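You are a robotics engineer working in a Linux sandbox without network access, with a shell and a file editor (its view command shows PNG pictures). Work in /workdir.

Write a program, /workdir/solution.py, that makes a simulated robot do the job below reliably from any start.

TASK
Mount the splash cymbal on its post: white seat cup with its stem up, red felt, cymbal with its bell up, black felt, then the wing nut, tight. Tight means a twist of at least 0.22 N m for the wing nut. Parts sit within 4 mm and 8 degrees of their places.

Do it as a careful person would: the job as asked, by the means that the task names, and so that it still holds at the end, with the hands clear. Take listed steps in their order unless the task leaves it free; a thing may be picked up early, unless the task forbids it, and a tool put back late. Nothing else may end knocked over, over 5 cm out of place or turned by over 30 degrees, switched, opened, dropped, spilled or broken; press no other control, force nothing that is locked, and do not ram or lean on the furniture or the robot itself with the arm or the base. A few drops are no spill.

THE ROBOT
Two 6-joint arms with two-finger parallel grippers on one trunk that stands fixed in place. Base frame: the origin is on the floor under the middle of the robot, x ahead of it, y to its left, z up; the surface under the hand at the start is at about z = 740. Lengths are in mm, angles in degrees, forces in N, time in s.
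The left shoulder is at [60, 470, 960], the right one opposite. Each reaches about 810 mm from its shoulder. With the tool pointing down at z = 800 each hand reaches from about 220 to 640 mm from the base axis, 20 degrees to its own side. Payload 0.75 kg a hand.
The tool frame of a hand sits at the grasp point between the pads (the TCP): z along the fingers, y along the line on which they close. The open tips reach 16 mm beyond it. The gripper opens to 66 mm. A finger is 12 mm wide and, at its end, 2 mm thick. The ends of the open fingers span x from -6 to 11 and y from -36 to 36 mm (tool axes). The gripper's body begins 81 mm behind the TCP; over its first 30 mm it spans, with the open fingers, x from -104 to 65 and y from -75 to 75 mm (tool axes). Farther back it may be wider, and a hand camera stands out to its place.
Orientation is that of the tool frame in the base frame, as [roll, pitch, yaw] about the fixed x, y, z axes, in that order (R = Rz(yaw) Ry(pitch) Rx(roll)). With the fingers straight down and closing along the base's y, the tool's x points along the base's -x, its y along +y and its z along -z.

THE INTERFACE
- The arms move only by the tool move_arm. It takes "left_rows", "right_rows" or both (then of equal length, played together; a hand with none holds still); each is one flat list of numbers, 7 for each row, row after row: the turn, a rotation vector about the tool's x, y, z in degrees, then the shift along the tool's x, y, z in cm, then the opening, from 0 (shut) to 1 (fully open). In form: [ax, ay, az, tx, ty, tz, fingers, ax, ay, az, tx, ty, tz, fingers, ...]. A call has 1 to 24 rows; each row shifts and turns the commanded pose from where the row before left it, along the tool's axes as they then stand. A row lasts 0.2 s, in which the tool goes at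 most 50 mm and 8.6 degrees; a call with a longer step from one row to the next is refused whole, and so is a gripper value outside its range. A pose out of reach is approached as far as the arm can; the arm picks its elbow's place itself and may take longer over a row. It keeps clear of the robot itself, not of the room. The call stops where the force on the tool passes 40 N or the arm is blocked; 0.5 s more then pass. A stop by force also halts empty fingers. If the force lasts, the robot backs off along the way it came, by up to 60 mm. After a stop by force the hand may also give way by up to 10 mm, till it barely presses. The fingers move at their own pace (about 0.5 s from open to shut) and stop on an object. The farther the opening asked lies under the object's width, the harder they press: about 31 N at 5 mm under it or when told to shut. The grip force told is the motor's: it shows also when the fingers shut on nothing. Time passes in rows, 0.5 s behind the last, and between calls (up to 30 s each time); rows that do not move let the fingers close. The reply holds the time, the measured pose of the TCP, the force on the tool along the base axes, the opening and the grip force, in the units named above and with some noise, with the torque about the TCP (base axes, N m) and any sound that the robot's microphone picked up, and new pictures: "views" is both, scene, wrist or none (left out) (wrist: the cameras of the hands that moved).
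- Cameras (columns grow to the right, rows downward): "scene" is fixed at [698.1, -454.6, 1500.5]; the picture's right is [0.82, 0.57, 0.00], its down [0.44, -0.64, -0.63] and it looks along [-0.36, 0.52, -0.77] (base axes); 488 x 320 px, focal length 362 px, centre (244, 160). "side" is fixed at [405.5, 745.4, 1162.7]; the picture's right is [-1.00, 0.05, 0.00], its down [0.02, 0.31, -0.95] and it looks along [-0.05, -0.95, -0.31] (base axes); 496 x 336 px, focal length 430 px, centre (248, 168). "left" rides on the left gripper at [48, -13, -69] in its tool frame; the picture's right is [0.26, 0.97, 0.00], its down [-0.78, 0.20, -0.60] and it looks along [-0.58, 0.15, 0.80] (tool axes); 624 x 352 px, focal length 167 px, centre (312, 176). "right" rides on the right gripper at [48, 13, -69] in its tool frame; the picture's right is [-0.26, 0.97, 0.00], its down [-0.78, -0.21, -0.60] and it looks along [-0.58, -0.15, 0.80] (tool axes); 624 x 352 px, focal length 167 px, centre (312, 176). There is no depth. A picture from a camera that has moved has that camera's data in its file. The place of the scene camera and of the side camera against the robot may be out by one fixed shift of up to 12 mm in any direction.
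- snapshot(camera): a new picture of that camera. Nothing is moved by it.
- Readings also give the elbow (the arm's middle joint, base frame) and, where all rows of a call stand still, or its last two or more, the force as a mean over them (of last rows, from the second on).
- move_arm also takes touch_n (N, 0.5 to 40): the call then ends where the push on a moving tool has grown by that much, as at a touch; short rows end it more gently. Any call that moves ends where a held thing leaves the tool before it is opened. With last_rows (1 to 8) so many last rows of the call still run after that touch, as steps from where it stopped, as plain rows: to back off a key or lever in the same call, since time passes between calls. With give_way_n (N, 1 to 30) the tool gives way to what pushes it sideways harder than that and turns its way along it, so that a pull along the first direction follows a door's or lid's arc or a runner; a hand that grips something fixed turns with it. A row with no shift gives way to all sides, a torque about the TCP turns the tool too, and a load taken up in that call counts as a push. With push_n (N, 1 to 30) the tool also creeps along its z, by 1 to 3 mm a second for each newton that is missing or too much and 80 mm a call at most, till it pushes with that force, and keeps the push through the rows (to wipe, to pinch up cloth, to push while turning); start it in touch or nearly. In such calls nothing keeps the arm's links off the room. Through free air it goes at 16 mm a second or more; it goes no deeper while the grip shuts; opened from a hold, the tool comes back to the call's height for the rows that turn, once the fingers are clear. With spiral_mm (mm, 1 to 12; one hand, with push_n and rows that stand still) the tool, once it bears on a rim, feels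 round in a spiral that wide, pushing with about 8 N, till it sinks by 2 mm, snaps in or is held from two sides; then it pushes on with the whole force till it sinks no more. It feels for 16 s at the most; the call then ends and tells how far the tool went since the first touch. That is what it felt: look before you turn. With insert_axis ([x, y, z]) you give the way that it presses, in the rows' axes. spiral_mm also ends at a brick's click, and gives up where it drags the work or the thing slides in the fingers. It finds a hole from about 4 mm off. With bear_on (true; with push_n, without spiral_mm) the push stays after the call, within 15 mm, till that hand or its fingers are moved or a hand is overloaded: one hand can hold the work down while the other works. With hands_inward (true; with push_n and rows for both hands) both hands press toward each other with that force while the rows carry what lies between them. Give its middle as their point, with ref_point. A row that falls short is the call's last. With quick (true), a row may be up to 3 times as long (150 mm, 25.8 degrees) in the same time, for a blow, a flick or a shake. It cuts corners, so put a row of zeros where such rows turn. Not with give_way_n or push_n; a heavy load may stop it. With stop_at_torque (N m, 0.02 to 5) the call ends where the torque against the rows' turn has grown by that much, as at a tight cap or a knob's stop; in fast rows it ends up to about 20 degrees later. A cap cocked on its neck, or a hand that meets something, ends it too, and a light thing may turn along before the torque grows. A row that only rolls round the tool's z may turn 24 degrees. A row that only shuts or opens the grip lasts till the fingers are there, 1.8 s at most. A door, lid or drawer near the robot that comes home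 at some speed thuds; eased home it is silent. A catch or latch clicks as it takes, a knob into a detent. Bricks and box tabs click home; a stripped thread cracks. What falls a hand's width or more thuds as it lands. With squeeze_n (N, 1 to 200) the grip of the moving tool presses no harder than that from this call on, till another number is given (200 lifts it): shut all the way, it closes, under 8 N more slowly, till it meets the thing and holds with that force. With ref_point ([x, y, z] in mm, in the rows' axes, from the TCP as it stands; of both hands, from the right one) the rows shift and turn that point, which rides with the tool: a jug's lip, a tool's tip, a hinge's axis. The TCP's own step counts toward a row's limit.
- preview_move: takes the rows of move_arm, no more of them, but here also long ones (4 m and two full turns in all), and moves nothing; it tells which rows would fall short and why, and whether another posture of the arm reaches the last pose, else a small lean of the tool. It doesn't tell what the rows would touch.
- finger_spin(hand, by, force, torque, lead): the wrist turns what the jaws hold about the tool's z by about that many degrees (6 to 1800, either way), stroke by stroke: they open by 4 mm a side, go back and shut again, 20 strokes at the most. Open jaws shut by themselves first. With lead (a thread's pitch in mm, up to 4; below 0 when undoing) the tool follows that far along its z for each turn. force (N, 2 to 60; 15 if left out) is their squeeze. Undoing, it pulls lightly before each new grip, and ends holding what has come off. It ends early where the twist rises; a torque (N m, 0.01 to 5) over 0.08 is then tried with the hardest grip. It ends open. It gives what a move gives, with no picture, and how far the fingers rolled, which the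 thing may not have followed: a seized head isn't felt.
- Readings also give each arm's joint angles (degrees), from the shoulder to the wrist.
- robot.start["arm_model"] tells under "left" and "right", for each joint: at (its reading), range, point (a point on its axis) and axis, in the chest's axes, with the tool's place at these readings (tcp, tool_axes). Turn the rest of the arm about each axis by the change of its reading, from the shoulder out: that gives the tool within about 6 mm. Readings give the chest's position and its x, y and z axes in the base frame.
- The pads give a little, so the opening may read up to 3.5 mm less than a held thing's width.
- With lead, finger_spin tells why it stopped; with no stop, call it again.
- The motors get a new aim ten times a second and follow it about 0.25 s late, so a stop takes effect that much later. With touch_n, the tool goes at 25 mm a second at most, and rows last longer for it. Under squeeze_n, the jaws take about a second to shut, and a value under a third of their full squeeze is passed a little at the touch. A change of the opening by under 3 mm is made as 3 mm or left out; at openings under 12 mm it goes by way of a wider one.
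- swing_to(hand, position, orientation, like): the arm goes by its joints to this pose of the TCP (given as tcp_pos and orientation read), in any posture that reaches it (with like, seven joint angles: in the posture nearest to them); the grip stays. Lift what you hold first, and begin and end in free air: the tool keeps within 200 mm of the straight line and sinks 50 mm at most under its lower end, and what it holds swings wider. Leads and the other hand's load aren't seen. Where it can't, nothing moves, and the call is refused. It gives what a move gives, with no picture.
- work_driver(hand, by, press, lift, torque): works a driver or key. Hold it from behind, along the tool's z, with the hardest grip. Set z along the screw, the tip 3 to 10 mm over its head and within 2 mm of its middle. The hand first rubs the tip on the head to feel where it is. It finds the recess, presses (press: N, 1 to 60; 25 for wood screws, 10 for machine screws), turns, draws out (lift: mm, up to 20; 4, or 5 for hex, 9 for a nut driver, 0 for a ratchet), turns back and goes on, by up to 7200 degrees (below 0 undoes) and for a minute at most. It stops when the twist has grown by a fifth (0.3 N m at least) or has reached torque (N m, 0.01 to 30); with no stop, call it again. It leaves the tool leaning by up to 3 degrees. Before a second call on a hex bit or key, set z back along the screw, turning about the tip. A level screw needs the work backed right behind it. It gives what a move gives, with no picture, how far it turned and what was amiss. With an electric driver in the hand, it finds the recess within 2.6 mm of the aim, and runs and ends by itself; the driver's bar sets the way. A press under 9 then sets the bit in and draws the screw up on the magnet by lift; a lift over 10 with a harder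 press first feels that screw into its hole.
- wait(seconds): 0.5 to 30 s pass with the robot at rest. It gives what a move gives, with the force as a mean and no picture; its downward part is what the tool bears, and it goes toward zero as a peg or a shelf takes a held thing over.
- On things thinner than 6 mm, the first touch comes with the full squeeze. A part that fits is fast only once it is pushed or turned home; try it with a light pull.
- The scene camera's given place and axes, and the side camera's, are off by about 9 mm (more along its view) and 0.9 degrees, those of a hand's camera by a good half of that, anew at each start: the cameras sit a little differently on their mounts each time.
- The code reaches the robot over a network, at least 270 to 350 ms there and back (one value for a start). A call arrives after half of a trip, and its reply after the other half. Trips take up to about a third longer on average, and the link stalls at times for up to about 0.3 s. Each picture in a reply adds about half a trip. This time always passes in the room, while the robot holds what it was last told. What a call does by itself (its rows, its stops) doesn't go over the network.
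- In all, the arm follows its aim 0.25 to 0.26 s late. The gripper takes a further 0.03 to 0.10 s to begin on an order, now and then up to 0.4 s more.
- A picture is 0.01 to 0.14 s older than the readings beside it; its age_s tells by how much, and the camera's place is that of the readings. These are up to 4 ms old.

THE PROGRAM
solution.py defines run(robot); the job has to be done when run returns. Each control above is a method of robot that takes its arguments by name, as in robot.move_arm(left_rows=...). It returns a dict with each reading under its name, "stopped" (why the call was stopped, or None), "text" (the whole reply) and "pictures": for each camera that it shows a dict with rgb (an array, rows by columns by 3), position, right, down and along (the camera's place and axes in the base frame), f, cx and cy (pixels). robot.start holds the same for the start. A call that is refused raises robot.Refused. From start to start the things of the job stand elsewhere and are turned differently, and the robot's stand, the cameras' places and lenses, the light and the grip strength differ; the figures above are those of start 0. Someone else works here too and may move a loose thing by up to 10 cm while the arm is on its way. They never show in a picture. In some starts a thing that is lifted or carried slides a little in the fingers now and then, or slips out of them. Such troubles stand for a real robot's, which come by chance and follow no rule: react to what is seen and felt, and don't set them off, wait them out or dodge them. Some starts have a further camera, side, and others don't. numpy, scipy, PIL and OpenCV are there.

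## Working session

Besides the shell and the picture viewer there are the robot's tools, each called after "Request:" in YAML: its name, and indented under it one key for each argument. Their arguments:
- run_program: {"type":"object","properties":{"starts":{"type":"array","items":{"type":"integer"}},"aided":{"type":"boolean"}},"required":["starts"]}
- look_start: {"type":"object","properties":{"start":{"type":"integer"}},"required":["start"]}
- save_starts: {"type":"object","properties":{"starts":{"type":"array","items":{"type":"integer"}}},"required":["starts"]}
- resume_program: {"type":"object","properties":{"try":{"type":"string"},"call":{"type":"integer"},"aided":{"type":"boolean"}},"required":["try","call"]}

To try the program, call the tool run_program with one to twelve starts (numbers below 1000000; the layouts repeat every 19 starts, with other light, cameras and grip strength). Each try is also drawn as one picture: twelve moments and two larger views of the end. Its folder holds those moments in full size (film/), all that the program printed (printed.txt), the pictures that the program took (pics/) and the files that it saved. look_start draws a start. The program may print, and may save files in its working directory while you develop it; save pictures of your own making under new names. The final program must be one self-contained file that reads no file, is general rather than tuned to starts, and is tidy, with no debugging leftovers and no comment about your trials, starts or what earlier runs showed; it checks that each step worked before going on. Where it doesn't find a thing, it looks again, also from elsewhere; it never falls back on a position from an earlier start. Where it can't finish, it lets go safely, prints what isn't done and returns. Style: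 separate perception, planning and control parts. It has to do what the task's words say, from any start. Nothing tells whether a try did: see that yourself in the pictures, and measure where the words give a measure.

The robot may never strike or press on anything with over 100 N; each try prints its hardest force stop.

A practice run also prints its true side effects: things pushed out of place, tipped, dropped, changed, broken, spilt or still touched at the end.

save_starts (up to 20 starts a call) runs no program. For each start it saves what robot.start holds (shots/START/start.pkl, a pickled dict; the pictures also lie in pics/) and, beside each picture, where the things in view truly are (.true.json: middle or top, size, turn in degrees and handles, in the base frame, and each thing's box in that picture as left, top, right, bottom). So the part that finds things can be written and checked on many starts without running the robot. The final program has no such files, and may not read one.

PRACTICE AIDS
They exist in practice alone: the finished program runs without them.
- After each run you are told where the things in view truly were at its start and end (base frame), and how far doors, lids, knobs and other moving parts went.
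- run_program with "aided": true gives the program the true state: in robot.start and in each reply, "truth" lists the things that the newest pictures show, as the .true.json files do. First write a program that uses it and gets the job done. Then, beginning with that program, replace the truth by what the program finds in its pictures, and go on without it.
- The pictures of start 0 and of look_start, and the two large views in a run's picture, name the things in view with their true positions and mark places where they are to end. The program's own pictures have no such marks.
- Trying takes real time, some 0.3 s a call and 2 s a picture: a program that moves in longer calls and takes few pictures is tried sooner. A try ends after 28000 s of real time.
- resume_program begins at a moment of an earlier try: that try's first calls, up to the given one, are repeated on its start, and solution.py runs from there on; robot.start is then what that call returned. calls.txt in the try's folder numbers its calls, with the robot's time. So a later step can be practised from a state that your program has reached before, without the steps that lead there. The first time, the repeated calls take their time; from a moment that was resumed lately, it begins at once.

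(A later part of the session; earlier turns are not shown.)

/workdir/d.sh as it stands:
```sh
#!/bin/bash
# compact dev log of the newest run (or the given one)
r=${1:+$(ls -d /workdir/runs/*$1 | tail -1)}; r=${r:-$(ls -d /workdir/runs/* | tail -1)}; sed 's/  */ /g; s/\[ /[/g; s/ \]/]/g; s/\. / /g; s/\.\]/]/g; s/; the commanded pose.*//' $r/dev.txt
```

```bash
cd /workdir; for s in 10 0 2 5; do echo == $s; ./d.sh _start$s | grep -E "PRINT|PLAN|END|Error|REFUSED" | cut -c1-170; done; ./d.sh _start10 | grep -vE "look|grip" | tail -32
```

```text
== 10
#30 PLAN wing nut right 6 w45.5 t26 h116 at [356.4 -16.4] -> (array([325 , -2.2]), 'up') t54 h90 post [517 48.2]
#52 PLAN wing nut left 0 w20 t22 h2 at [324.7 -3.6] -> post t22 h-50 post [516.1 47.9]
#52 PLAN black felt right 1 w33 t39 h-20 at [523.3 -152.3] -> post t39 h30 post [516.1 47.9]
#52 PLAN seat cup right 1 w37 t34 h10 at [481.3 -31.6] -> post t34 h50 post [516.1 47.9]
#76 PLAN red felt right 1 w33 t34 h0 at [441.2 -126.9] -> post t34 h50 post [515.3 47.2]
#99 PLAN RimGrip(side='left', roll=-90, taking=-65, placing=-75, cost=np.float64(6.899283353423175))
#132 PLAN black felt right 1 w33 t34 h70 at [522.3 -153.9] -> post t34 h50 post [515.2 46.2]
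#156 PLAN wing nut left 0 w20 t22 h2 at [324.7 -3.6] -> post t22 h-60 post [515.1 46.3]
#180 PLAN Orbit(side='left', tilt=29, middle=np.float64(-42.956863524027696), span=46)
#357 END t 763.5
== 0
#31 PLAN wing nut right 22 w13 t36 h7 at [627.3 -128.1] -> (array([370 , -167.5]), 'lie') t36 h165 post [510.8 -50.6]
#52 PLAN wing nut right 7 w45.5 t26 h78 at [368.5 -166.4] -> (array([384.3, -253]), 'up') t54 h-70 post [510.5 -50.1]
#65 REFUSED swing_to it found no way there; nothing moved
#65 REFUSED swing_to it found no way there; nothing moved
#66 REFUSED swing_to it found no way there; nothing moved
#66 PRINT wing nut: a swing was refused; trying again
#80 PLAN wing nut right 7 w45.5 t42 h77 at [368.6 -165.6] -> (array([372.1, -179.6]), 'up') t38 h-170 post [509.8 -50.2]
#96 REFUSED swing_to it found no way there; nothing moved
#96 REFUSED swing_to it found no way there; nothing moved
#96 REFUSED swing_to it found no way there; nothing moved
#96 PRINT wing nut: a swing was refused; trying again
#112 PLAN wing nut right 6 w45.5 t38 h80 at [370.7 -163.4] -> (array([326.1, -1.9]), 'up') t42 h120 post [509.8 -50.1]
#127 REFUSED swing_to it found no way there; nothing moved
#127 REFUSED swing_to it found no way there; nothing moved
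#128 REFUSED swing_to it found no way there; nothing moved
#128 PRINT wing nut: a swing was refused; trying again
#144 PLAN wing nut right 6 w45.5 t38 h83 at [371.8 -161.7] -> (array([384.6, -252.9]), 'up') t42 h-80 post [509.8 -49.8]
#159 REFUSED swing_to it found no way there; nothing moved
#159 REFUSED swing_to it found no way there; nothing moved
#160 REFUSED swing_to it found no way there; nothing moved
#160 PRINT wing nut: a swing was refused; trying again
#176 PLAN wing nut right 6 w45.5 t38 h82 at [371.1 -161.6] -> (array([384.6, -252.9]), 'up') t42 h-80 post [509.7 -49.9]
#191 REFUSED swing_to it found no way there; nothing moved
#191 REFUSED swing_to it found no way there; nothing moved
#192 REFUSED swing_to it found no way there; nothing moved
#192 PRINT wing nut: a swing was refused; trying again
#208 PLAN wing nut right 6 w45.5 t38 h83 at [373 -160.5] -> (array([384.6, -252.9]), 'up') t42 h-80 post [509.6 -50.1]
#223 REFUSED swing_to it found no way there; nothing moved
#223 REFUSED swing_to it found no way there; nothing moved
#224 REFUSED swing_to it found no way there; nothing moved
#224 PRINT wing nut: a swing was refused; trying again
#240 PLAN wing nut right 6 w45.5 t38 h84 at [373.4 -159.4] -> (array([372.2, -180]), 'up') t42 h180 post [509.6 -50.3]
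#262 PRINT Stopped: the wing nut could not be handled Not done: seat cup not mounted, red felt not mounted, cymbal not mounted, black felt not mounted, wing nut not mount
#266 END t 495.9
== 2
#29 PLAN wing nut right 55 w45.5 t0 h84 at [549.8 -533.7] -> (array([367.8, -167.7]), 'lie') t0 h92 post [511.6 -48.5]
#32 PRINT wing nut: the wing nut is no longer where it was; trying again
#41 PLAN wing nut right 49 w45.5 t0 h-123 at [552.4 -535.1] -> (array([336.7, 4.3]), 'lie') t0 h27 post [511.7 -48.1]
#44 PRINT wing nut: the wing nut is no longer where it was; trying again
#53 PLAN wing nut right 330 w13 t0 h-20 at [531.1 -527.5] -> (array([336.7, 4.3]), 'lie') t0 h27 post [511.9 -48]
#53 PRINT Stopped: the wing nut lies where no hand can take it Not done: seat cup not mounted, red felt not mounted, cymbal not mounted, black felt not mounted, wing nut 
#59 END t 102.8
== 5
#30 PLAN wing nut left 16 w13 t18 h-52 at [568.5 173] -> (array([385 , 12.5]), 'lie') t18 h0 post [559.4 101.6]
#35 PRINT wing nut: the wing nut is no longer where it was; trying again
#44 PLAN wing nut left 16 w13 t18 h-51 at [577.1 226] -> (array([385 , 12.5]), 'lie') t18 h0 post [559.3 101.5]
#64 PLAN wing nut right 6 w45.5 t26 h89 at [383.4 13.4] -> (array([384.6, -2.1]), 'up') t54 h80 post [559.4 101.5]
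#77 REFUSED swing_to it found no way there; nothing moved
#87 PLAN wing nut left 0 w20 t16 h-11 at [384.7 -6.6] -> post t16 h-10 post [559.2 101.5]
#87 PLAN black felt left 0 w33 t22 h10 at [446.1 44.7] -> post t22 h0 post [559.2 101.5]
#87 PLAN seat cup left 0 w37 t16 h-10 at [455.7 168.7] -> post t16 h-10 post [559.2 101.5]
#112 PLAN red felt left 4 w33 t39 h-50 at [535.9 -53.9] -> post t39 h0 post [558.7 101.5]
#137 PLAN RimGrip(side='left', roll=90, taking=-45, placing=-45, cost=np.float64(2.825121985136675))
#171 PLAN black felt left 0 w33 t15 h10 at [445.3 44.7] -> post t15 h-40 post [558.3 101.5]
#196 PLAN wing nut left 0 w20 t16 h-11 at [384.7 -6.6] -> post t16 h-10 post [558.3 101.6]
#219 PLAN Orbit(side='left', tilt=32, middle=np.float64(-26.490916016154593), span=46)
#403 END t 831.7
#286 move l contact [513.7 45.9 878.1] miss [-0.4 -0.2 -0.6 -1 -2.4 2.9] F [-7.3 4.4 0.5] M 0.06 op 45.8
#288 onpost wing nut 0.54 [-0.1 0.7 1.7] y178 t1 true [510 50 858] y179 t0 z105
#292 move l contact [513.6 47.9 869] miss [-0.4 -0.4 -0.4 -1 -2.3 0.3] F [-3.4 0.2 0.2] M 0.07 op 20.0
#294 onpost wing nut 0.47 [-0 0.8 1.5] y89 t0 true [510 50 858] y89 t0 z105
#298 move l contact [513.5 46.4 876.5] miss [-0.3 -0.3 -0.5 -1.1 -1.9 1.5] F [-4.3 2.4 0.2] M 0.05 op 45.8
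#300 onpost wing nut 0.52 [-0.1 0.5 1.1] y-2 t1 true [510 50 857] y0 t0 z105
#304 move l contact [513.5 48.5 869.3] miss [-0.1 -0.4 -0.8 -1.1 -1.8 1.3] F [-5.7 1.7 0] M 0.08 op 20.0
#306 onpost wing nut 0.46 [-0.1 0.5 0.8] y89 t1 true [510 50 857] y-91 t0 z104
#310 move l contact [513.8 47.4 874.2] miss [-0.5 -0.2 -0 -0.8 -1 0] F [-5.1 1.5 0.1] M 0.12 op 45.8
#312 onpost wing nut 0.50 [-0 0.6 0.6] y-2 t1 true [510 50 857] y180 t0 z104
#316 move l contact [513.3 49.3 868.1] miss [-0.5 -0.4 -0.5 -1.3 -1 0.6] F [-4.2 0.9 0.7] M 0.09 op 20.0
#318 onpost wing nut 0.49 [-0 0.6 0.2] y89 t0 true [510 50 857] y88 t0 z104
#322 move l contact [513.5 46.9 875.6] miss [-0.5 0.3 0.5 -1.1 -1.4 2] F [-5.7 4.1 1.3] M 0.11 op 45.8
#324 onpost wing nut 0.45 [0.1 -0 -0.2] y3 t1 true [510 50 857] y3 t0 z104
#328 ! move_arm stopped in row 7 (left hand): the torque grew by the amount asked
#328 move l contact [513.4 46.6 866.2] miss [-0.3 0.6 7.1 -1.2 -3.6 -0.5] F [3.2 -2.5 5.7] M -0.09 op 20.3
#331 onpost wing nut 0.45 [0.7 -0.9 -0.8] y129 t0 true [510 50 857] y-50 t0 z104
#332 move l [515.2 45.2 866.7] miss [-0 -0.1 -0.5 3.5 -3.4 0.6] F [-4.6 4.1 -1.1]
#334 move l contact [513.2 40.6 866.4] miss [-0.5 -0.5 -0.8 -1.4 -9.7 0.3] F [-4.7 -1.7 -3.4] M 0.16 op 19.7
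#336 onpost wing nut 0.49 [0 0.9 0.3] y114 t2 true [510 50 857] y-67 t0 z104
#337 move l [517.4 44.9 869.3] miss [-0.2 -0.4 -0.6 5.1 -4.4 2.1] F [4.9 -4 -0.2]
#339 move l contact [514 35.5 874.7] miss [-1.8 -0.9 -0.2 -0.6 -14.8 7.5] F [3.1 -10.1 -4.5] M 0.33 op 4.1
#341 onpost wing nut 0.44 [0.1 1.1 0.3] y95 t2 true [510 50 856] y-85 t0 z104
#342 move l [515.3 44.1 876.8] miss [-0.4 -0.5 -0.1 2.3 -2.5 3.2] F [-4.7 5.3 -0.9]
#344 ! move_arm stopped in row 4 (left hand): the held thing left the tool
#344 move l contact [516.6 39 887.5] miss [-2.4 0.5 82.8 2 -9.3 13.8] F [-4.8 4.5 -0.5] M -0.03 op 0.0
#347 onpost wing nut 0.42 [1.2 1.1 -0.9] y94 t1 true [510 50 856] y-85 t0 z104
#348 move l [514.8 43.4 875.9] miss [-0.3 -0.3 0.2 1.7 -3.3 3.4] F [-5.1 5.4 0.7]
#350 ! move_arm stopped in row 6 (left hand): the held thing left the tool
#350 move l contact [516.7 43.4 883.3] miss [-1.4 -0.1 75.4 2.1 -5 10.8] F [-2 2 -0.9] M -0.01 op 0.0
#353 onpost wing nut 0.35 [0 0.2 0.1] y94 t1 true [510 50 856] y-85 t0 z104
#357 END t 763.5
```

```bash
cd /workdir; ls; ls src dev runs; wc -l src/*.py; cat mk.sh d.sh
```

```text
d.sh
dev
mk.sh
pics
postpos.py
posts.json
runs
shots
solution.py
src
src_old
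start0
survey.py
v
dev:
body.py
cal1.py
cal2.py
cal3.py
cov.py
e1.py
e10.py
e11.py
e12.py
e13.py
e14.py
e15.py
e2.py
e3.py
e4.py
e5.py
e6.py
e7.py
e8.py
e9.py
fing.py
fit.py
fr.py
fr2.py
harness.py
harness_old.py
ld.py
lib.py
m1.py
m2.py
m3.py
maps.py
off.py
pl.py
pl2.py
pl3.py
prim.py
pv.py
t1.py
t2.py
t3.py
t4.py
t5.py
t6.py
t7.py
view.py

runs:
002_start0
003_start0
003_start10
003_start6
004_start10
005_start5
006_start0
007_start0
008_start0
009_start10
010_start10
011_start10
012_start10
013_start10
014_start29
015_start10
016_start29
017_start29
018_start29
019_start29
020_start29
021_start29
022_start29
023_start38
023_start39
023_start40
023_start41
023_start42
023_start43
023_start44
023_start45
023_start46
023_start47
024_start48
024_start49
024_start50
024_start51
024_start52
024_start53
024_start54
024_start55
024_start56
025_start10
026_start0
026_start10
026_start2
026_start5

src:
a_geometry.py
b1_shapes.py
b2_pictures.py
b3_world.py
c_planning.py
d_control.py
e_job.py
  196 src/a_geometry.py
  122 src/b1_shapes.py
  324 src/b2_pictures.py
  258 src/b3_world.py
  343 src/c_planning.py
  131 src/d_control.py
  438 src/e_job.py
 1812 total
#!/bin/bash
# usage: mk.sh [extra files]; "final" leaves out the harness
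cd /workdir; if [ "$1" = final ]; then cat src/[a-e]*.py > solution.py; else cat src/[a-e]*.py dev/harness.py "$@" > solution.py; fi; python -m py_compile solution.py && rm -rf __pycache__
#!/bin/bash
# compact dev log of the newest run (or the given one)
r=${1:+$(ls -d /workdir/runs/*$1 | tail -1)}; r=${r:-$(ls -d /workdir/runs/* | tail -1)}; sed 's/  */ /g; s/\[ /[/g; s/ \]/]/g; s/\. / /g; s/\.\]/]/g; s/; the commanded pose.*//' $r/dev.txt
```

```bash
cd /workdir; cat src/a_geometry.py src/b1_shapes.py
```

```text
"""Mount a splash cymbal on its post: seat cup, red felt, cymbal, black felt, wing nut.

Parts of this file, in order: geometry, perception, planning, control, the job.
Lengths are in mm and angles in degrees; a pose is a 4 x 4 matrix.
"""
from collections import namedtuple
from copy import copy
from dataclasses import dataclass
from functools import cached_property
from itertools import product

import cv2
import numpy as np
from scipy.ndimage import distance_transform_edt
from scipy.spatial import ConvexHull
from scipy.spatial.transform import Rotation

# ======================================================================================
# Geometry
# ======================================================================================

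X, Y, Z = np.eye(3)
SIDES = ("left", "right")
TABLE = 740.0
FULL_OPENING = 66.0


def norm(v):
    return np.linalg.norm(v, axis=-1)


def unit(v):
    v = np.asarray(v, float)
    return v / (norm(v)[..., None] + 1e-12)


def wrap(angle, period=360.0):
    return (angle + period / 2) % period - period / 2


def rot(vector):
    return cv2.Rodrigues(np.radians(np.asarray(vector, float)))[0]


def rotvec(R):
    return Rotation.from_matrix(R).as_rotvec(degrees=True)


def pose(R=np.eye(3), p=(0, 0, 0)):
    T = np.eye(4)
    T[:3, :3], T[:3, 3] = R, p
    return T


def shift(p):
    return pose(p=p)


def inv(T):
    return pose(T[:3, :3].T, -T[:3, :3].T @ T[:3, 3])


def apply(T, points):
    return np.asarray(points, float) @ T[:3, :3].T + T[:3, 3]


def turn(vector):
    return pose(rot(vector))


def turn_about(point, vector):
    R = rot(vector)
    return pose(R, point - R @ point)


def nudge(T, step):
    """T turned about its own origin by step[:3] and shifted by step[3:], in the outer axes."""
    return pose(rot(step[:3]) @ T[:3, :3], T[:3, 3] + step[3:])


def gap(T, goal):
    """The step that nudges T to goal."""
    return np.r_[rotvec(goal[:3, :3] @ T[:3, :3].T), goal[:3, 3] - T[:3, 3]]


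def between(start, goal, shares):
    """Poses on the straight way from start to goal."""
    step = gap(start, goal)
    return np.array([nudge(start, step * share) for share in shares])


def heading_of(v):
    return np.degrees(np.arctan2(v[1], v[0]))


def direction(heading):
    return rot(Z * heading) @ X


def angle_between(a, b):
    return np.degrees(np.arccos(np.clip(unit(a) @ unit(b), -1, 1)))


def grid(reach, step, axes):
    """Shifts along the given axes, up to reach either way."""
    steps = np.arange(-np.ceil(reach / step), np.ceil(reach / step) + 1) * step
    return np.stack(np.meshgrid(*[steps] * len(axes)), -1).reshape(-1, len(axes)) @ np.array(axes)


def ring(radius, z=0.0, count=48):
    angles = np.arange(count) * 2 * np.pi / count
    return np.c_[radius * np.cos(angles), radius * np.sin(angles), np.full(count, float(z))]


def along_loop(corners, spacing):
    """Evenly spaced points round a closed polygon, and its direction at each."""
    sides = np.roll(corners, -1, 0) - corners
    ends = np.cumsum(norm(sides))
    count = max(8, int(ends[-1] / spacing))
    at = (np.arange(count) + 0.5) * ends[-1] / count
    side = np.searchsorted(ends, at)
    tangents = unit(sides[side])
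    return corners[side] + sides[side] - (ends[side] - at)[:, None] * tangents, tangents


def hand_axes(heading, tilt=0.0, roll=0.0):
    """Fingers down, then raised by tilt toward heading, then rolled about themselves."""
    return rot(Z * heading) @ rot(-Y * tilt) @ np.diag([-1.0, 1.0, -1.0]) @ rot(Z * roll)


def hand_at(point, R, on_tool):
    """The hand's pose with axes R that brings a point of the tool to the given point."""
    return pose(R, point - R @ on_tool)


class Kinematics:
    """One arm: waist, shoulder, elbow and a spherical wrist, as the robot's model gives them."""

    JOINTS = [0, 1, 3, 4, 5, 6]

    def __init__(self, model, chest):
        pick = lambda key: np.array(model[key], float)[self.JOINTS]
        self.at, self.range = pick("at"), pick("range")
        self.points, self.axes = pick("point") + chest, unit(pick("axis"))
        R = Rotation.from_matrix(np.transpose(model["tool_axes"])).as_matrix()
        self.tool = pose(R, np.add(model["tcp"], chest))
        self.shoulder, elbow, wrist = self.points[[1, 2, 4]]
        self.upper, self.fore = norm(elbow - self.shoulder), norm(wrist - elbow)
        self.wrist_in_tool = apply(inv(self.tool), wrist)
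        pitch = np.cross(Z, wrist - self.shoulder)
        self.signs = np.sign((self.axes * [Z, pitch, pitch, wrist - elbow, pitch, R[:, 2]]).sum(1))
        self.zero = self.at - self.signs * self._angles(self.tool, np.sign(self.at[4]))

    def chain(self, q):
        """The tool's pose, and a point and the direction of each joint's axis."""
        T, points, axes = np.eye(4), [], []
        for point, axis, angle in zip(self.points, self.axes, q - self.at):
            points.append(apply(T, point))
            axes.append(T[:3, :3] @ axis)
            T = T @ turn_about(point, axis * angle)
        return T @ self.tool, np.array(points), np.array(axes)

    def forward(self, q):
        return self.chain(q)[0]

    def _wrist(self, T):
        return T[..., :3, :3] @ self.wrist_in_tool + T[..., :3, 3] - self.shoulder

    def slack(self, T):
        """How much farther the wrist could go from the shoulder."""
        return self.upper + self.fore - norm(self._wrist(T))

    def _angles(self, T, bend):
        w = self._wrist(T)
        a, b, d = self.upper, self.fore, np.minimum(norm(w), self.upper + self.fore)
        heading, rise = np.arctan2(w[..., 1], w[..., 0]), np.arctan2(w[..., 2], norm(w[..., :2]))
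        upper = rise + np.arccos(np.clip((a * a + d * d - b * b) / (2 * a * d), -1, 1))
        fore = rise - np.arccos(np.clip((b * b + d * d - a * a) / (2 * b * d), -1, 1))
        along = np.stack([np.cos(heading) * np.cos(fore), np.sin(heading) * np.cos(fore), np.sin(fore)], -1)
        across = unit(np.cross(Z, w))
        M = np.stack([along, across, np.cross(along, across)], -2) @ T[..., :3, :3]
        roll = np.arctan2(bend * M[..., 1, 2], -bend * M[..., 2, 2])
        pitch = bend * np.arccos(np.clip(M[..., 0, 2], -1, 1))
        spin = np.arctan2(bend * M[..., 0, 1], -bend * M[..., 0, 0])
        return np.degrees(np.stack([heading, -upper, upper - fore, roll, pitch, spin], -1))

    def postures(self, T):
        """The joint angles for poses T with the wrist bent either way; they may exceed the joints' range."""
        return wrap(self.zero + self.signs * np.stack([self._angles(T, 1), self._angles(T, -1)]))

    def inverse(self, T, near):
        return min(near + wrap(self.postures(T) - near), key=lambda q: abs(q - near).sum())

    def leeway(self, q, joints=slice(None)):
        """How far the joints are from their ends."""
        return np.minimum(q - self.range[:, 0], self.range[:, 1] - q)[..., joints].min(-1)


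# ======================================================================================
# Perception: the shapes of the things
# ======================================================================================

POST, REST = "post", "cymbal rest"
PARTS = CUP, RED, CYMBAL, BLACK, NUT = "seat cup", "red felt", "cymbal", "black felt", "wing nut"
FELTS = (RED, BLACK)
FELT_WIDTH = 37.4
ROD_TOP = 118.0
HOLE = Z * 19.5
# Heights of the undersides over the table: of the cymbal on its rest, and of the parts on the post.
ON_REST = 44.0
SEATS = {CUP: 70.0, RED: 77.6, CYMBAL: 71.8, BLACK: 92.0, NUT: 103.5}


class Shape:
    """A thing of convex pieces, with its origin in the middle of its underside and z along its hole.

    The outlines of the pieces and the closed lines show as edges; plain pieces only hide things.
    cue names the colour that sets the thing off from the table; without one, edges alone count.
    """

    def __init__(self, cue, pieces, lines=(), plain=()):
        self.cue, self.pieces, self.lines = cue, pieces, list(lines)
        self.solids = [np.unique(ConvexHull(piece).equations.round(3), axis=0) for piece in (*pieces, *plain)]
        self.columns = [(norm(piece[:, :2]).max(), piece[:, 2].max()) for piece in (*pieces, *plain)]
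        self.corners = np.vstack([*pieces, *plain])
        self.radius, self.height = np.max(self.columns, axis=0)
        self.middle = Z * np.vstack(pieces)[:, 2].max() / 2

    def blocks(self, starts, ends):
        """Which of the straight ways from starts to ends pass through the thing."""
        blocked = np.zeros(len(starts), bool)
        for planes in self.solids:
            a, b = (points @ planes[:, :3].T + planes[:, 3] + 0.15 for points in (starts, ends))
            cut = a / np.where(a == b, 1e-9, a - b)
            enter = np.where(a > 0, np.where(b < 0, cut, 2), 0).max(1)
            blocked |= enter < np.where((a <= 0) & (b > 0), cut, 1).min(1)
        return blocked

    def contains(self, points):
        return np.any([(points @ planes[:, :3].T + planes[:, 3] < 0.4).all(1) for planes in self.solids], axis=0)

    def outline(self, eye, up):
        """The edge points seen from the eye, their tangents, and which of them bound the thing.

        Chrome mirrors the table in its sides, so only the edges of its upper faces count.
        """
        sight = unit(self.middle - eye)
        right = unit(np.cross(sight, Z + 0.01 * X))
        loops = []
        for piece in self.pieces:
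            seen = (piece - eye) @ np.c_[right, np.cross(sight, right), sight]
            flat = (500 * seen[:, :2] / np.maximum(seen[:, 2:], 1)).astype(np.float32)
            loops.append(piece[cv2.convexHull(flat, clockwise=True, returnPoints=False)[:, 0]])
        edges = [along_loop(loop, 1.6 + self.radius / 40) for loop in loops + self.lines]
        points, tangents = (np.vstack(part) for part in zip(*edges))
        outer = np.arange(len(points)) < sum(len(edge[0]) for edge in edges[:len(loops)])
        visible = ~self.blocks(points, eye[None])
        if self.cue == "chrome":
            visible &= ~self.contains(points + 3 * up)
        bounding = outer & ~self.blocks(points, 2 * points - eye)
        return points[visible], tangents[visible], bounding[visible]

    def resting(self, tip):
        """The thing's pose when it is tipped about x and lies with its middle over the origin."""
        R = rot(X * tip)
        return pose(R, np.r_[-(R @ self.middle)[:2], -(self.corners @ R[2]).min()])


def lathe(*profile):
    return np.vstack([ring(radius, z, 120 if radius > 35 else 48) for radius, z in profile])


def cylinder(radius, foot, top):
    return lathe((radius, foot), (radius, top))


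def felt_shape(cue, width=FELT_WIDTH):
    """A felt, pressed to an oval of this width along y."""
    squash = np.array([1, width / FELT_WIDTH, 1])
    return Shape(cue, [cylinder(FELT_WIDTH / 2, 0, 12) * squash], [ring(6.8, z) * squash for z in (0, 12)])


def nut_shape(cue):
    wing = np.array([(10.3, 0, 3), (20, 0, 8.5), (23.5, 0, 20), (22, 0, 24.5), (17, 0, 25), (14.5, 0, 24), (10, 0, 14)])
    faces = [[wing * [side, 1, 1] + Y * y for y in (-2.5, 2.5)] for side in (1, -1)]
    return Shape(cue, [cylinder(10.5, 0, 14), *map(np.vstack, faces)],
                 [*faces[0], *faces[1], *(ring(radius, z) for radius in (4, 10.5) for z in (0, 14))])


SHAPES = {
    POST: Shape("dark", [cylinder(41.9, 0, 4.7)],
                plain=[cylinder(15, 4.7, 21), cylinder(12.5, 21, 69.9), cylinder(4.2, 70, ROD_TOP)]),
    REST: Shape(None, [cylinder(40, 0, 15)], plain=[cylinder(17, 15, 62), cylinder(5, 62, 70)]),
    CUP: Shape("white", [cylinder(20, 0, 7.4), lathe((5.8, 7.4), (5.8, 30.5), (4.8, 32))], [ring(4.1, 32)]),
    RED: felt_shape("red"),
    BLACK: felt_shape("dark"),
    CYMBAL: Shape("gold", [lathe((76, 0), (76, 1), (32, 9.5)), lathe((32, 9.5), (25, 17.5), (20, 19.5))],
                  [ring(6.7, 19.5)]),
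    NUT: nut_shape("chrome"),
}
NUT_FROM_NEAR = nut_shape(None)
# The angle by which a part is tipped when it lies on its side.
TIPPED = {CUP: 121, RED: 90, BLACK: 90, NUT: 90}


def upright(T):
    return T[2, 2] > 0.9


def attitudes(name, fallen):
    """The poses in which a thing may rest with its middle over the table's origin."""
    shape = SHAPES[name]
    turned = lambda tip, angles: [pose(rot(Z * angle), Z * TABLE) @ shape.resting(tip) for angle in angles]
    if name == NUT:
        return turned(90, range(0, 360, 10)) + turned(0, range(0, 180, 10))
    if name == CYMBAL:
        return [shift(Z * (TABLE + height)) for height in (ON_REST, 0)[:1 + fallen]]
    return turned(0, [0]) + (turned(TIPPED[name], range(0, 360, 12)) if fallen and name != POST else [])
```

```bash
cd /workdir; cat src/b2_pictures.py
```

```text
# ======================================================================================
# Perception: pictures, and finding shapes in them
# ======================================================================================

def sample(image, pixels, method=cv2.INTER_LINEAR):
    rows = pixels.reshape(-1, pixels.shape[-2], 2).astype(np.float32)
    values = [cv2.remap(image, part, None, method, borderMode=cv2.BORDER_REPLICATE)
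              for part in np.array_split(rows, 1 + len(rows) // 30000)]
    return np.concatenate(values).reshape(pixels.shape[:-1] + image.shape[2:])


def camera_pose(data):
    return pose(Rotation.from_matrix(np.c_[data["right"], data["down"], data["along"]]).as_matrix(), data["position"])


Outline = namedtuple("Outline", "points tangents bounding share")
Match = namedtuple("Match", "score pose")


class Picture:
    """One camera's picture; pose is where the camera is believed to have been."""

    def __init__(self, data):
        self.rgb = data["rgb"].astype(np.float32)
        self.f = data["f"]
        self.centre = np.array([data["cx"], data["cy"]]) - 0.5
        self.size = np.array(self.rgb.shape[1::-1])
        self.pose = camera_pose(data)
        self.free = np.ones(self.rgb.shape[:2], np.uint8)
        self.smooth = cv2.GaussianBlur(self.rgb, (0, 0), 0.8)
        r, g, b = np.moveaxis(np.log(self.smooth + 10), 2, 0)
        glare = np.clip((self.smooth.min(2) - 190) / 40, 0, 1)
        vivid = cv2.dilate(np.maximum(r - b - 0.75, 0), np.ones((3, 3)))
        self.cues = {"red": r - g, "dark": -r, "white": 2.5 * r - g - 7 * vivid, "gold": 2.2 * r - g - 0.6 * b,
                     "chrome": 4 * (r - g) + 0.6 * glare - 12 * vivid}

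    @cached_property
    def grain(self):
        """Cosine and sine of twice the angle of the edges' normals, fading where there is no edge."""
        dx, dy = (cv2.Sobel(np.sqrt(self.smooth), -1, *order, scale=1 / 8) for order in ((1, 0), (0, 1)))
        xx, yy, xy = (dx * dx).sum(2), (dy * dy).sum(2), (dx * dy).sum(2)
        return np.dstack([xx - yy, 2 * xy]) / (xx + yy + 0.08)[..., None]

    def project(self, points, camera=None):
        local = apply(inv(self.pose if camera is None else camera), points)
        return self.centre + self.f * local[..., :2] / np.maximum(local[..., 2:], 1e-3)

    def pixel_size(self, points):
        """How many mm a pixel covers at the points."""
        return np.maximum(apply(inv(self.pose), points)[..., 2], 30) / self.f

    def shows(self, pixels, border=3):
        inside = ((pixels >= border) & (pixels < self.size - 1 - border)).all(-1)
        u, v = np.moveaxis(np.clip(np.round(pixels), 0, self.size - 1).astype(int), -1, 0)
        return inside & (self.free[v, u] > 0)

    def cover(self, points, margin=2):
        """Mark the convex hull of the points as hiding what lies behind it."""
        hull = cv2.convexHull(np.clip(self.project(points), -5000, 5000).round().astype(np.int32))
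        cv2.fillConvexPoly(self.free, hull, 0)
        cv2.polylines(self.free, [hull], True, 0, 2 * margin + 1)

    def unhidden(self, points, others):
        """Which points are in view, behind neither the hand nor one of the others (shape, pose)."""
        eye, keep = self.pose[:3, 3], self.shows(self.project(points))
        for shape, T in others:
            near = keep & (norm(np.cross(unit(points - eye), T[:3, 3] - eye)) < norm(shape.corners).max())
            if near.any():
                keep[near] = ~shape.blocks(apply(inv(T), points[near]), apply(inv(T), eye[None]))
        return keep

    def outline(self, shape, T, others=()):
        """The edges of a thing at pose T that are in view, and their share of all that face the camera."""
        points, tangents, bounding = shape.outline(apply(inv(T), self.pose[:3, 3]), T[2, :3])
        points, tangents = apply(T, points), tangents @ T[:3, :3].T
        keep = self.unhidden(points, others)
        return Outline(points[keep], tangents[keep], bounding[keep], keep.mean() if len(keep) else 0.0)

    def normals(self, points, tangents):
        """The pixels of points on an edge, and the edge's outward normals there."""
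        pixels = self.project(points)
        along = unit(self.project(points + 0.05 * tangents) - pixels)
        return pixels, np.c_[-along[:, 1], along[:, 0]]

    def trace(self, pixels, normals, reach):
        """The strongest edge near each pixel along its normal: where it is, and whether there is one."""
        steps = np.arange(-reach - 1, reach + 1.01, 0.25)
        line = pixels[:, None] + steps[:, None] * normals[:, None]
        across = np.c_[-normals[:, 1], normals[:, 0]][:, None]
        colours = sum(sample(self.rgb, line + k * across, cv2.INTER_CUBIC) for k in (-0.7, 0, 0.7)) / 3
        slope, steps = norm(colours[:, 6:] - colours[:, :-6]), steps[4:-4]
        before, middle, after = slope[:, :-2], slope[:, 1:-1], slope[:, 2:]
        peaks = (middle >= before) & (middle > after)
        best = np.arange(len(pixels)), np.argmax(peaks * middle * np.exp(-0.5 * (steps / reach) ** 2), 1)
        bend = np.minimum(before[best] - 2 * middle[best] + after[best], -1e-6)
        offset = steps[best[1]] + np.clip(0.125 * (before[best] - after[best]) / bend, -0.2, 0.2)
        return pixels + offset[:, None] * normals, peaks.any(1) & (middle[best] > 14)

    def contrast(self, cue, pixels, normals, width=2.0):
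        """By how much the cue is stronger inside an outline than outside, from -1 to 1."""
        image = self.cues[cue]
        step = sample(image, pixels - width * normals) - sample(image, pixels + width * normals)
        return np.clip(step / 0.4, -1, 1)

    def likeness(self, cue, outline, shifts):
        """How well the outline, moved by each of the shifts, agrees with the edges and colours; 1 at best."""
        points, tangents, bounding, _ = outline
        normals = self.normals(points, tangents)[1]
        pixels = self.project(points + shifts[:, None])
        shown = self.shows(pixels)
        doubled = np.c_[normals[:, 0] ** 2 - normals[:, 1] ** 2, 2 * normals[:, 0] * normals[:, 1]]
        edges = ((sample(self.grain, pixels) * doubled).sum(2) * shown).mean(1)
        if cue is None or not bounding.any():
            return edges
        colours = self.contrast(cue, pixels[:, bounding], normals[bounding]) * shown[:, bounding]
        return (edges + colours.mean(1)) / 2


def best_of(matches):
    return max(filter(None, matches), key=lambda match: match.score, default=None)


def best_match(picture, shape, poses, shifts, others=()):
    """The best match among all poses and shifts; None if too little is in view."""
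    matches = []
    for T in poses:
        outline = picture.outline(shape, T, others)
        if len(outline.points) >= 24 and outline.share > 0.3:
            scores = picture.likeness(shape.cue, outline, shifts) * np.sqrt(outline.share)
            matches.append(Match(scores.max(), shift(shifts[np.argmax(scores)]) @ T))
    return best_of(matches)


def robust_step(residual, jacobian, scale, sigma, information, error):
    """One Gauss-Newton step against outliers; error is the estimate's distance from its prior."""
    weight = 1 / (1 + (residual / scale) ** 2) / sigma ** 2
    hessian = information + jacobian.T @ (jacobian * weight[:, None])
    return -np.linalg.solve(hessian, jacobian.T @ (weight * residual) + information @ error), hessian


def fit_pose(picture, outline, start, prior, spread, axes=np.eye(3), reaches=(3, 2, 1.5, 1.5)):
    """Refine a rigid thing's pose so that its edges lie on the picture's.

    outline(T) gives edge points and tangents; spread is the prior's, in turns about and shifts along
    the given axes. Returns the pose and the share of the outline that has an edge on it.
    """
    frame = np.kron(np.eye(2), axes)
    information = frame @ np.diag(np.power(spread, -2.0)) @ frame.T
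    T, share = start, 0.0
    for reach in reaches:
        points, tangents = outline(T)[:2]
        if len(points) < 8:
            return T, 0.0
        pixels, normals = picture.normals(points, tangents)
        found, good = picture.trace(pixels, normals, reach)
        local = apply(inv(T), points)
        miss = lambda P: ((picture.project(apply(P, local)) - found) * normals).sum(1) * good
        for _ in range(3):
            residual = miss(T)
            jacobian = np.transpose([miss(nudge(T, 0.01 * step)) - residual for step in np.eye(6)]) / 0.01
            T = nudge(T, robust_step(residual, jacobian, reach / 4, 0.5, information, gap(prior, T))[0])
        share = np.mean(good & (abs(miss(T)) < 0.6))
    return T, share


def refine(picture, shape, T, spread, others, axes=np.eye(3)):
    T = fit_pose(picture, lambda P: picture.outline(shape, P, others), T, T, spread, axes)[0]
    return best_match(picture, shape, [T], np.zeros((1, 3)), others)


def likely_spots(picture, name, places, others, count):
    """Those of the places (x, y) at which a blob of the thing's size and colour stands out most."""
    shape = SHAPES[name]
    middles = np.c_[places, np.full(len(places), TABLE + shape.middle[2] * 0.7 + ON_REST * (name == CYMBAL))]
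    inner = np.vstack([ring(shape.radius * k, 0, 8) for k in (0.45, 0.75)])
    pixels = picture.project(middles[:, None] + np.vstack([inner, ring(shape.radius * 1.15 + 9, 0, 12)]))
    values = sample(picture.cues[shape.cue], pixels)
    around = np.sort(values[:, len(inner):], axis=1)[:, 8:9]
    scores = np.tanh((values[:, :len(inner)] - around) / 0.4).mean(1) * (picture.shows(pixels).mean(1) > 0.7)
    scores *= 1 - norm(sample(picture.grain, pixels[:, len(inner):])).mean(1)
    likely = (scores > 0.08) & (picture.pixel_size(middles) < 2.2 + shape.radius / 60)
    for other, T in others:
        likely &= norm(places - apply(T, other.middle)[:2]) > (other.radius + 14) * (T[2, 3] < TABLE + 20)
    likely[likely] = picture.unhidden(middles[likely], others)
    spots = []
    while len(spots) < count and likely.any():
        spots.append(places[np.argmax(scores * likely)])
        likely &= norm(places - spots[-1]) > shape.radius + 10
    return spots


def rest_match(picture, name, poses, reach, others):
    """The likeness and pose of a thing that rests within reach of one of the poses; None if out of view."""
    step = picture.pixel_size(poses[0][:3, 3])
    shape = NUT_FROM_NEAR if name == NUT and upright(poses[0]) and step < 0.8 else SHAPES[name]
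    match = best_match(picture, shape, poses, grid(reach, max(step, reach / 9), (X, Y)), others)
    spin = 8 if name == NUT or not upright(poses[0]) else 0.01
    return match and refine(picture, shape, match.pose, [0.01, 0.01, spin, 5, 5, 0.01], others)


def search(picture, name, places, others, fallen):
    """The likeness and pose of what looks most like the thing at the places (x, y); None if nothing does."""
    matches = [rest_match(picture, name, [shift([*spot, 0]) @ T for T in attitudes(name, fallen)], 12, others)
               for spot in likely_spots(picture, name, places, others, 3)]
    return best_of(match for match in matches if match and picture.outline(SHAPES[name], match.pose, others).share > 0.85)


def bare_table(picture, things):
    """The mask of the smooth, evenly tinted area that surrounds the things (shape, pose)."""
    seeds = np.vstack([ring(shape.radius + k, TABLE, 12) + np.r_[T[:2, 3], 0] for shape, T in things for k in (15, 40)])
    u, v = picture.project(seeds[picture.unhidden(seeds, things)]).round().astype(int).T
    if len(u) < 10:
        return np.zeros_like(picture.free)
    logs = np.log(cv2.GaussianBlur(picture.rgb, (0, 0), 1.3) + 10)
    hue = logs[..., ::2] - logs[..., 1:2]
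    slope = np.hypot(*(cv2.Sobel(logs[..., 1], -1, *order, scale=1 / 8) for order in ((1, 0), (0, 1))))
    plain = (norm(hue - np.median(hue[v, u], axis=0)) < 0.09) & (slope < 0.03) & (picture.free > 0)
    labels = cv2.connectedComponents(cv2.erode(plain.astype(np.uint8), np.ones((3, 3))), connectivity=4)[1]
    votes = np.bincount(labels[v, u], minlength=labels.max() + 1)
    votes[0] = 0
    return cv2.dilate((votes >= 5)[labels].astype(np.uint8), np.ones((5, 5))) & picture.free


# ======================================================================================
# Perception: the fingers
# ======================================================================================

# Corners of one finger in the tool frame, with y measured from its pad.
FINGER_EDGES = [((8.0, 0.1, 16.1), (-1.65, 0.0, 16.0), np.linspace(0.2, 0.8, 6)),
                ((-1.65, 0.0, 16.0), (-18.1, 4.55, -30.0), np.linspace(0.08, 1, 20)),
                ((13.0, 12.35, -8.0), (8.0, 1.95, 16.1), np.linspace(0, 0.92, 20))]
FINGER_HULLS = [[(8, 0, 16), (8, 2, 16), (-1.7, 0, 16), (-1.7, 2, 16), (-28, 7, -58), (20, 7, -45),
                 (16, 19, -23), (-25, 40, -50)],
                [(21, 6, -30), (21, 41, -42), (19, 30, -30), (27, 6, -50), (27, 42, -50), (-28, 7, -60), (-28, 42, -60),
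                 (24, 6, -70), (24, 42, -70)]]


def both_fingers(points, opening):
    points = np.add(points, Y * opening / 2)
    return points, points * [1, -1, 1]


def finger_outline(opening):
    points = np.vstack([np.add(a, np.outer(t, np.subtract(b, a))) for a, b, t in FINGER_EDGES])
    tangents = np.vstack([np.tile(unit(np.subtract(b, a)), (len(t), 1)) for a, b, t in FINGER_EDGES])
    return np.vstack(both_fingers(points, opening)), np.vstack([tangents, tangents * [-1, 1, -1]])


def find_fingers(picture, tool, opening):
    """The pose of the fingers that the picture shows near the pose read, and how well it fits."""
    points, tangents = finger_outline(opening)
    outline = lambda T: (apply(T, points), tangents @ T[:3, :3].T)
    normals = picture.normals(*outline(tool))[1]
    shifts = grid(15, 1.5, (X, Y, Z))
    pixels = picture.project(outline(tool)[0] + shifts[:, None])
    best = shifts[np.argmax(picture.contrast("dark", pixels, normals).mean(1))]
    return fit_pose(picture, outline, shift(best) @ tool, tool, [0.4] * 3 + [5] * 3, reaches=(4, 3, 2, 1.5))


def finger_shape(opening):
    return Shape(None, [finger for hull in FINGER_HULLS for finger in both_fingers(hull, opening)])


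class View(Picture):
    """A picture from a hand's camera, with that arm's readings and its fingers masked."""

    def __init__(self, data, side, read, q, opening, mount):
        super().__init__(data)
        self.side, self.read, self.q, self.opening, self.mount = side, read, q, opening, mount
        self.fingers = finger_shape(opening + 1)
        for finger in self.fingers.pieces:
            self.cover(apply(self.tool, finger))

    @property
    def tool(self):
        return self.pose @ inv(self.mount)

    def close_up(self):
        """The picture without masks, and the fingers as a thing that hides only what is behind them."""
        bare = copy(self)
        bare.free = np.ones_like(self.free)
        return bare, [(self.fingers, self.tool)]


# ======================================================================================
# Perception: parts in the hand and on the post
# ======================================================================================

def shape_in_hand(name, opening):
    if name in FELTS:
        return felt_shape(SHAPES[name].cue, np.clip(opening + 1, 28, FELT_WIDTH))
    return NUT_FROM_NEAR if name == NUT else SHAPES[name]


def fit_in_hand(view, shape, expected, others):
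    """The pose of a part that may have slid or tipped between the pads, and how well it fits."""
    bare, fingers = view.close_up()
    axes, others = view.tool[:3, :3], fingers + others
    match = best_match(bare, shape, [expected], grid(8, 0.7, axes.T[::2]), others)
    fits = [fit_pose(bare, lambda T: bare.outline(shape, T, others), start, expected, [2, 8, 2, 3, 0.7, 3], axes, (5, 3, 2, 1.5))
            for start in (expected, match.pose if match else expected)]
    return max(fits, key=lambda fit: fit[1])


def fit_cymbal(view, expected, others):
    """The pose of the cymbal near the expected one, and how well it fits."""
    bare, fingers = view.close_up()
    shape, others = SHAPES[CYMBAL], fingers + others
    match = best_match(bare, shape, [expected], grid(14, 2, (X, Y, Z)), others)
    return fit_pose(bare, lambda T: bare.outline(shape, T, others), match.pose if match else expected, expected,
                    [8, 8, 0.1, 10, 10, 10], reaches=(8, 5, 3, 2, 1.5))


def find_on_post(name, view, seat, others):
    """The likeness and pose of a small part somewhere on the rod, at or over its seat."""
    bare, fingers = view.close_up()
    shape, others = NUT_FROM_NEAR if name == NUT else SHAPES[name], fingers + others
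    rises = np.arange(-2, TABLE + ROD_TOP - seat[2, 3], 0.7)
    shifts = (np.outer(rises, Z)[:, None] + grid(1.4, 0.7, (X, Y))).reshape(-1, 3)
    poses = [seat @ turn(Z * angle) for angle in (range(0, 180, 5) if name == NUT else [0])]
    match = best_match(bare, shape, poses, shifts, others)
    return match and refine(bare, shape, match.pose, [2, 2, 4, 0.7, 0.7, 4], others)
```

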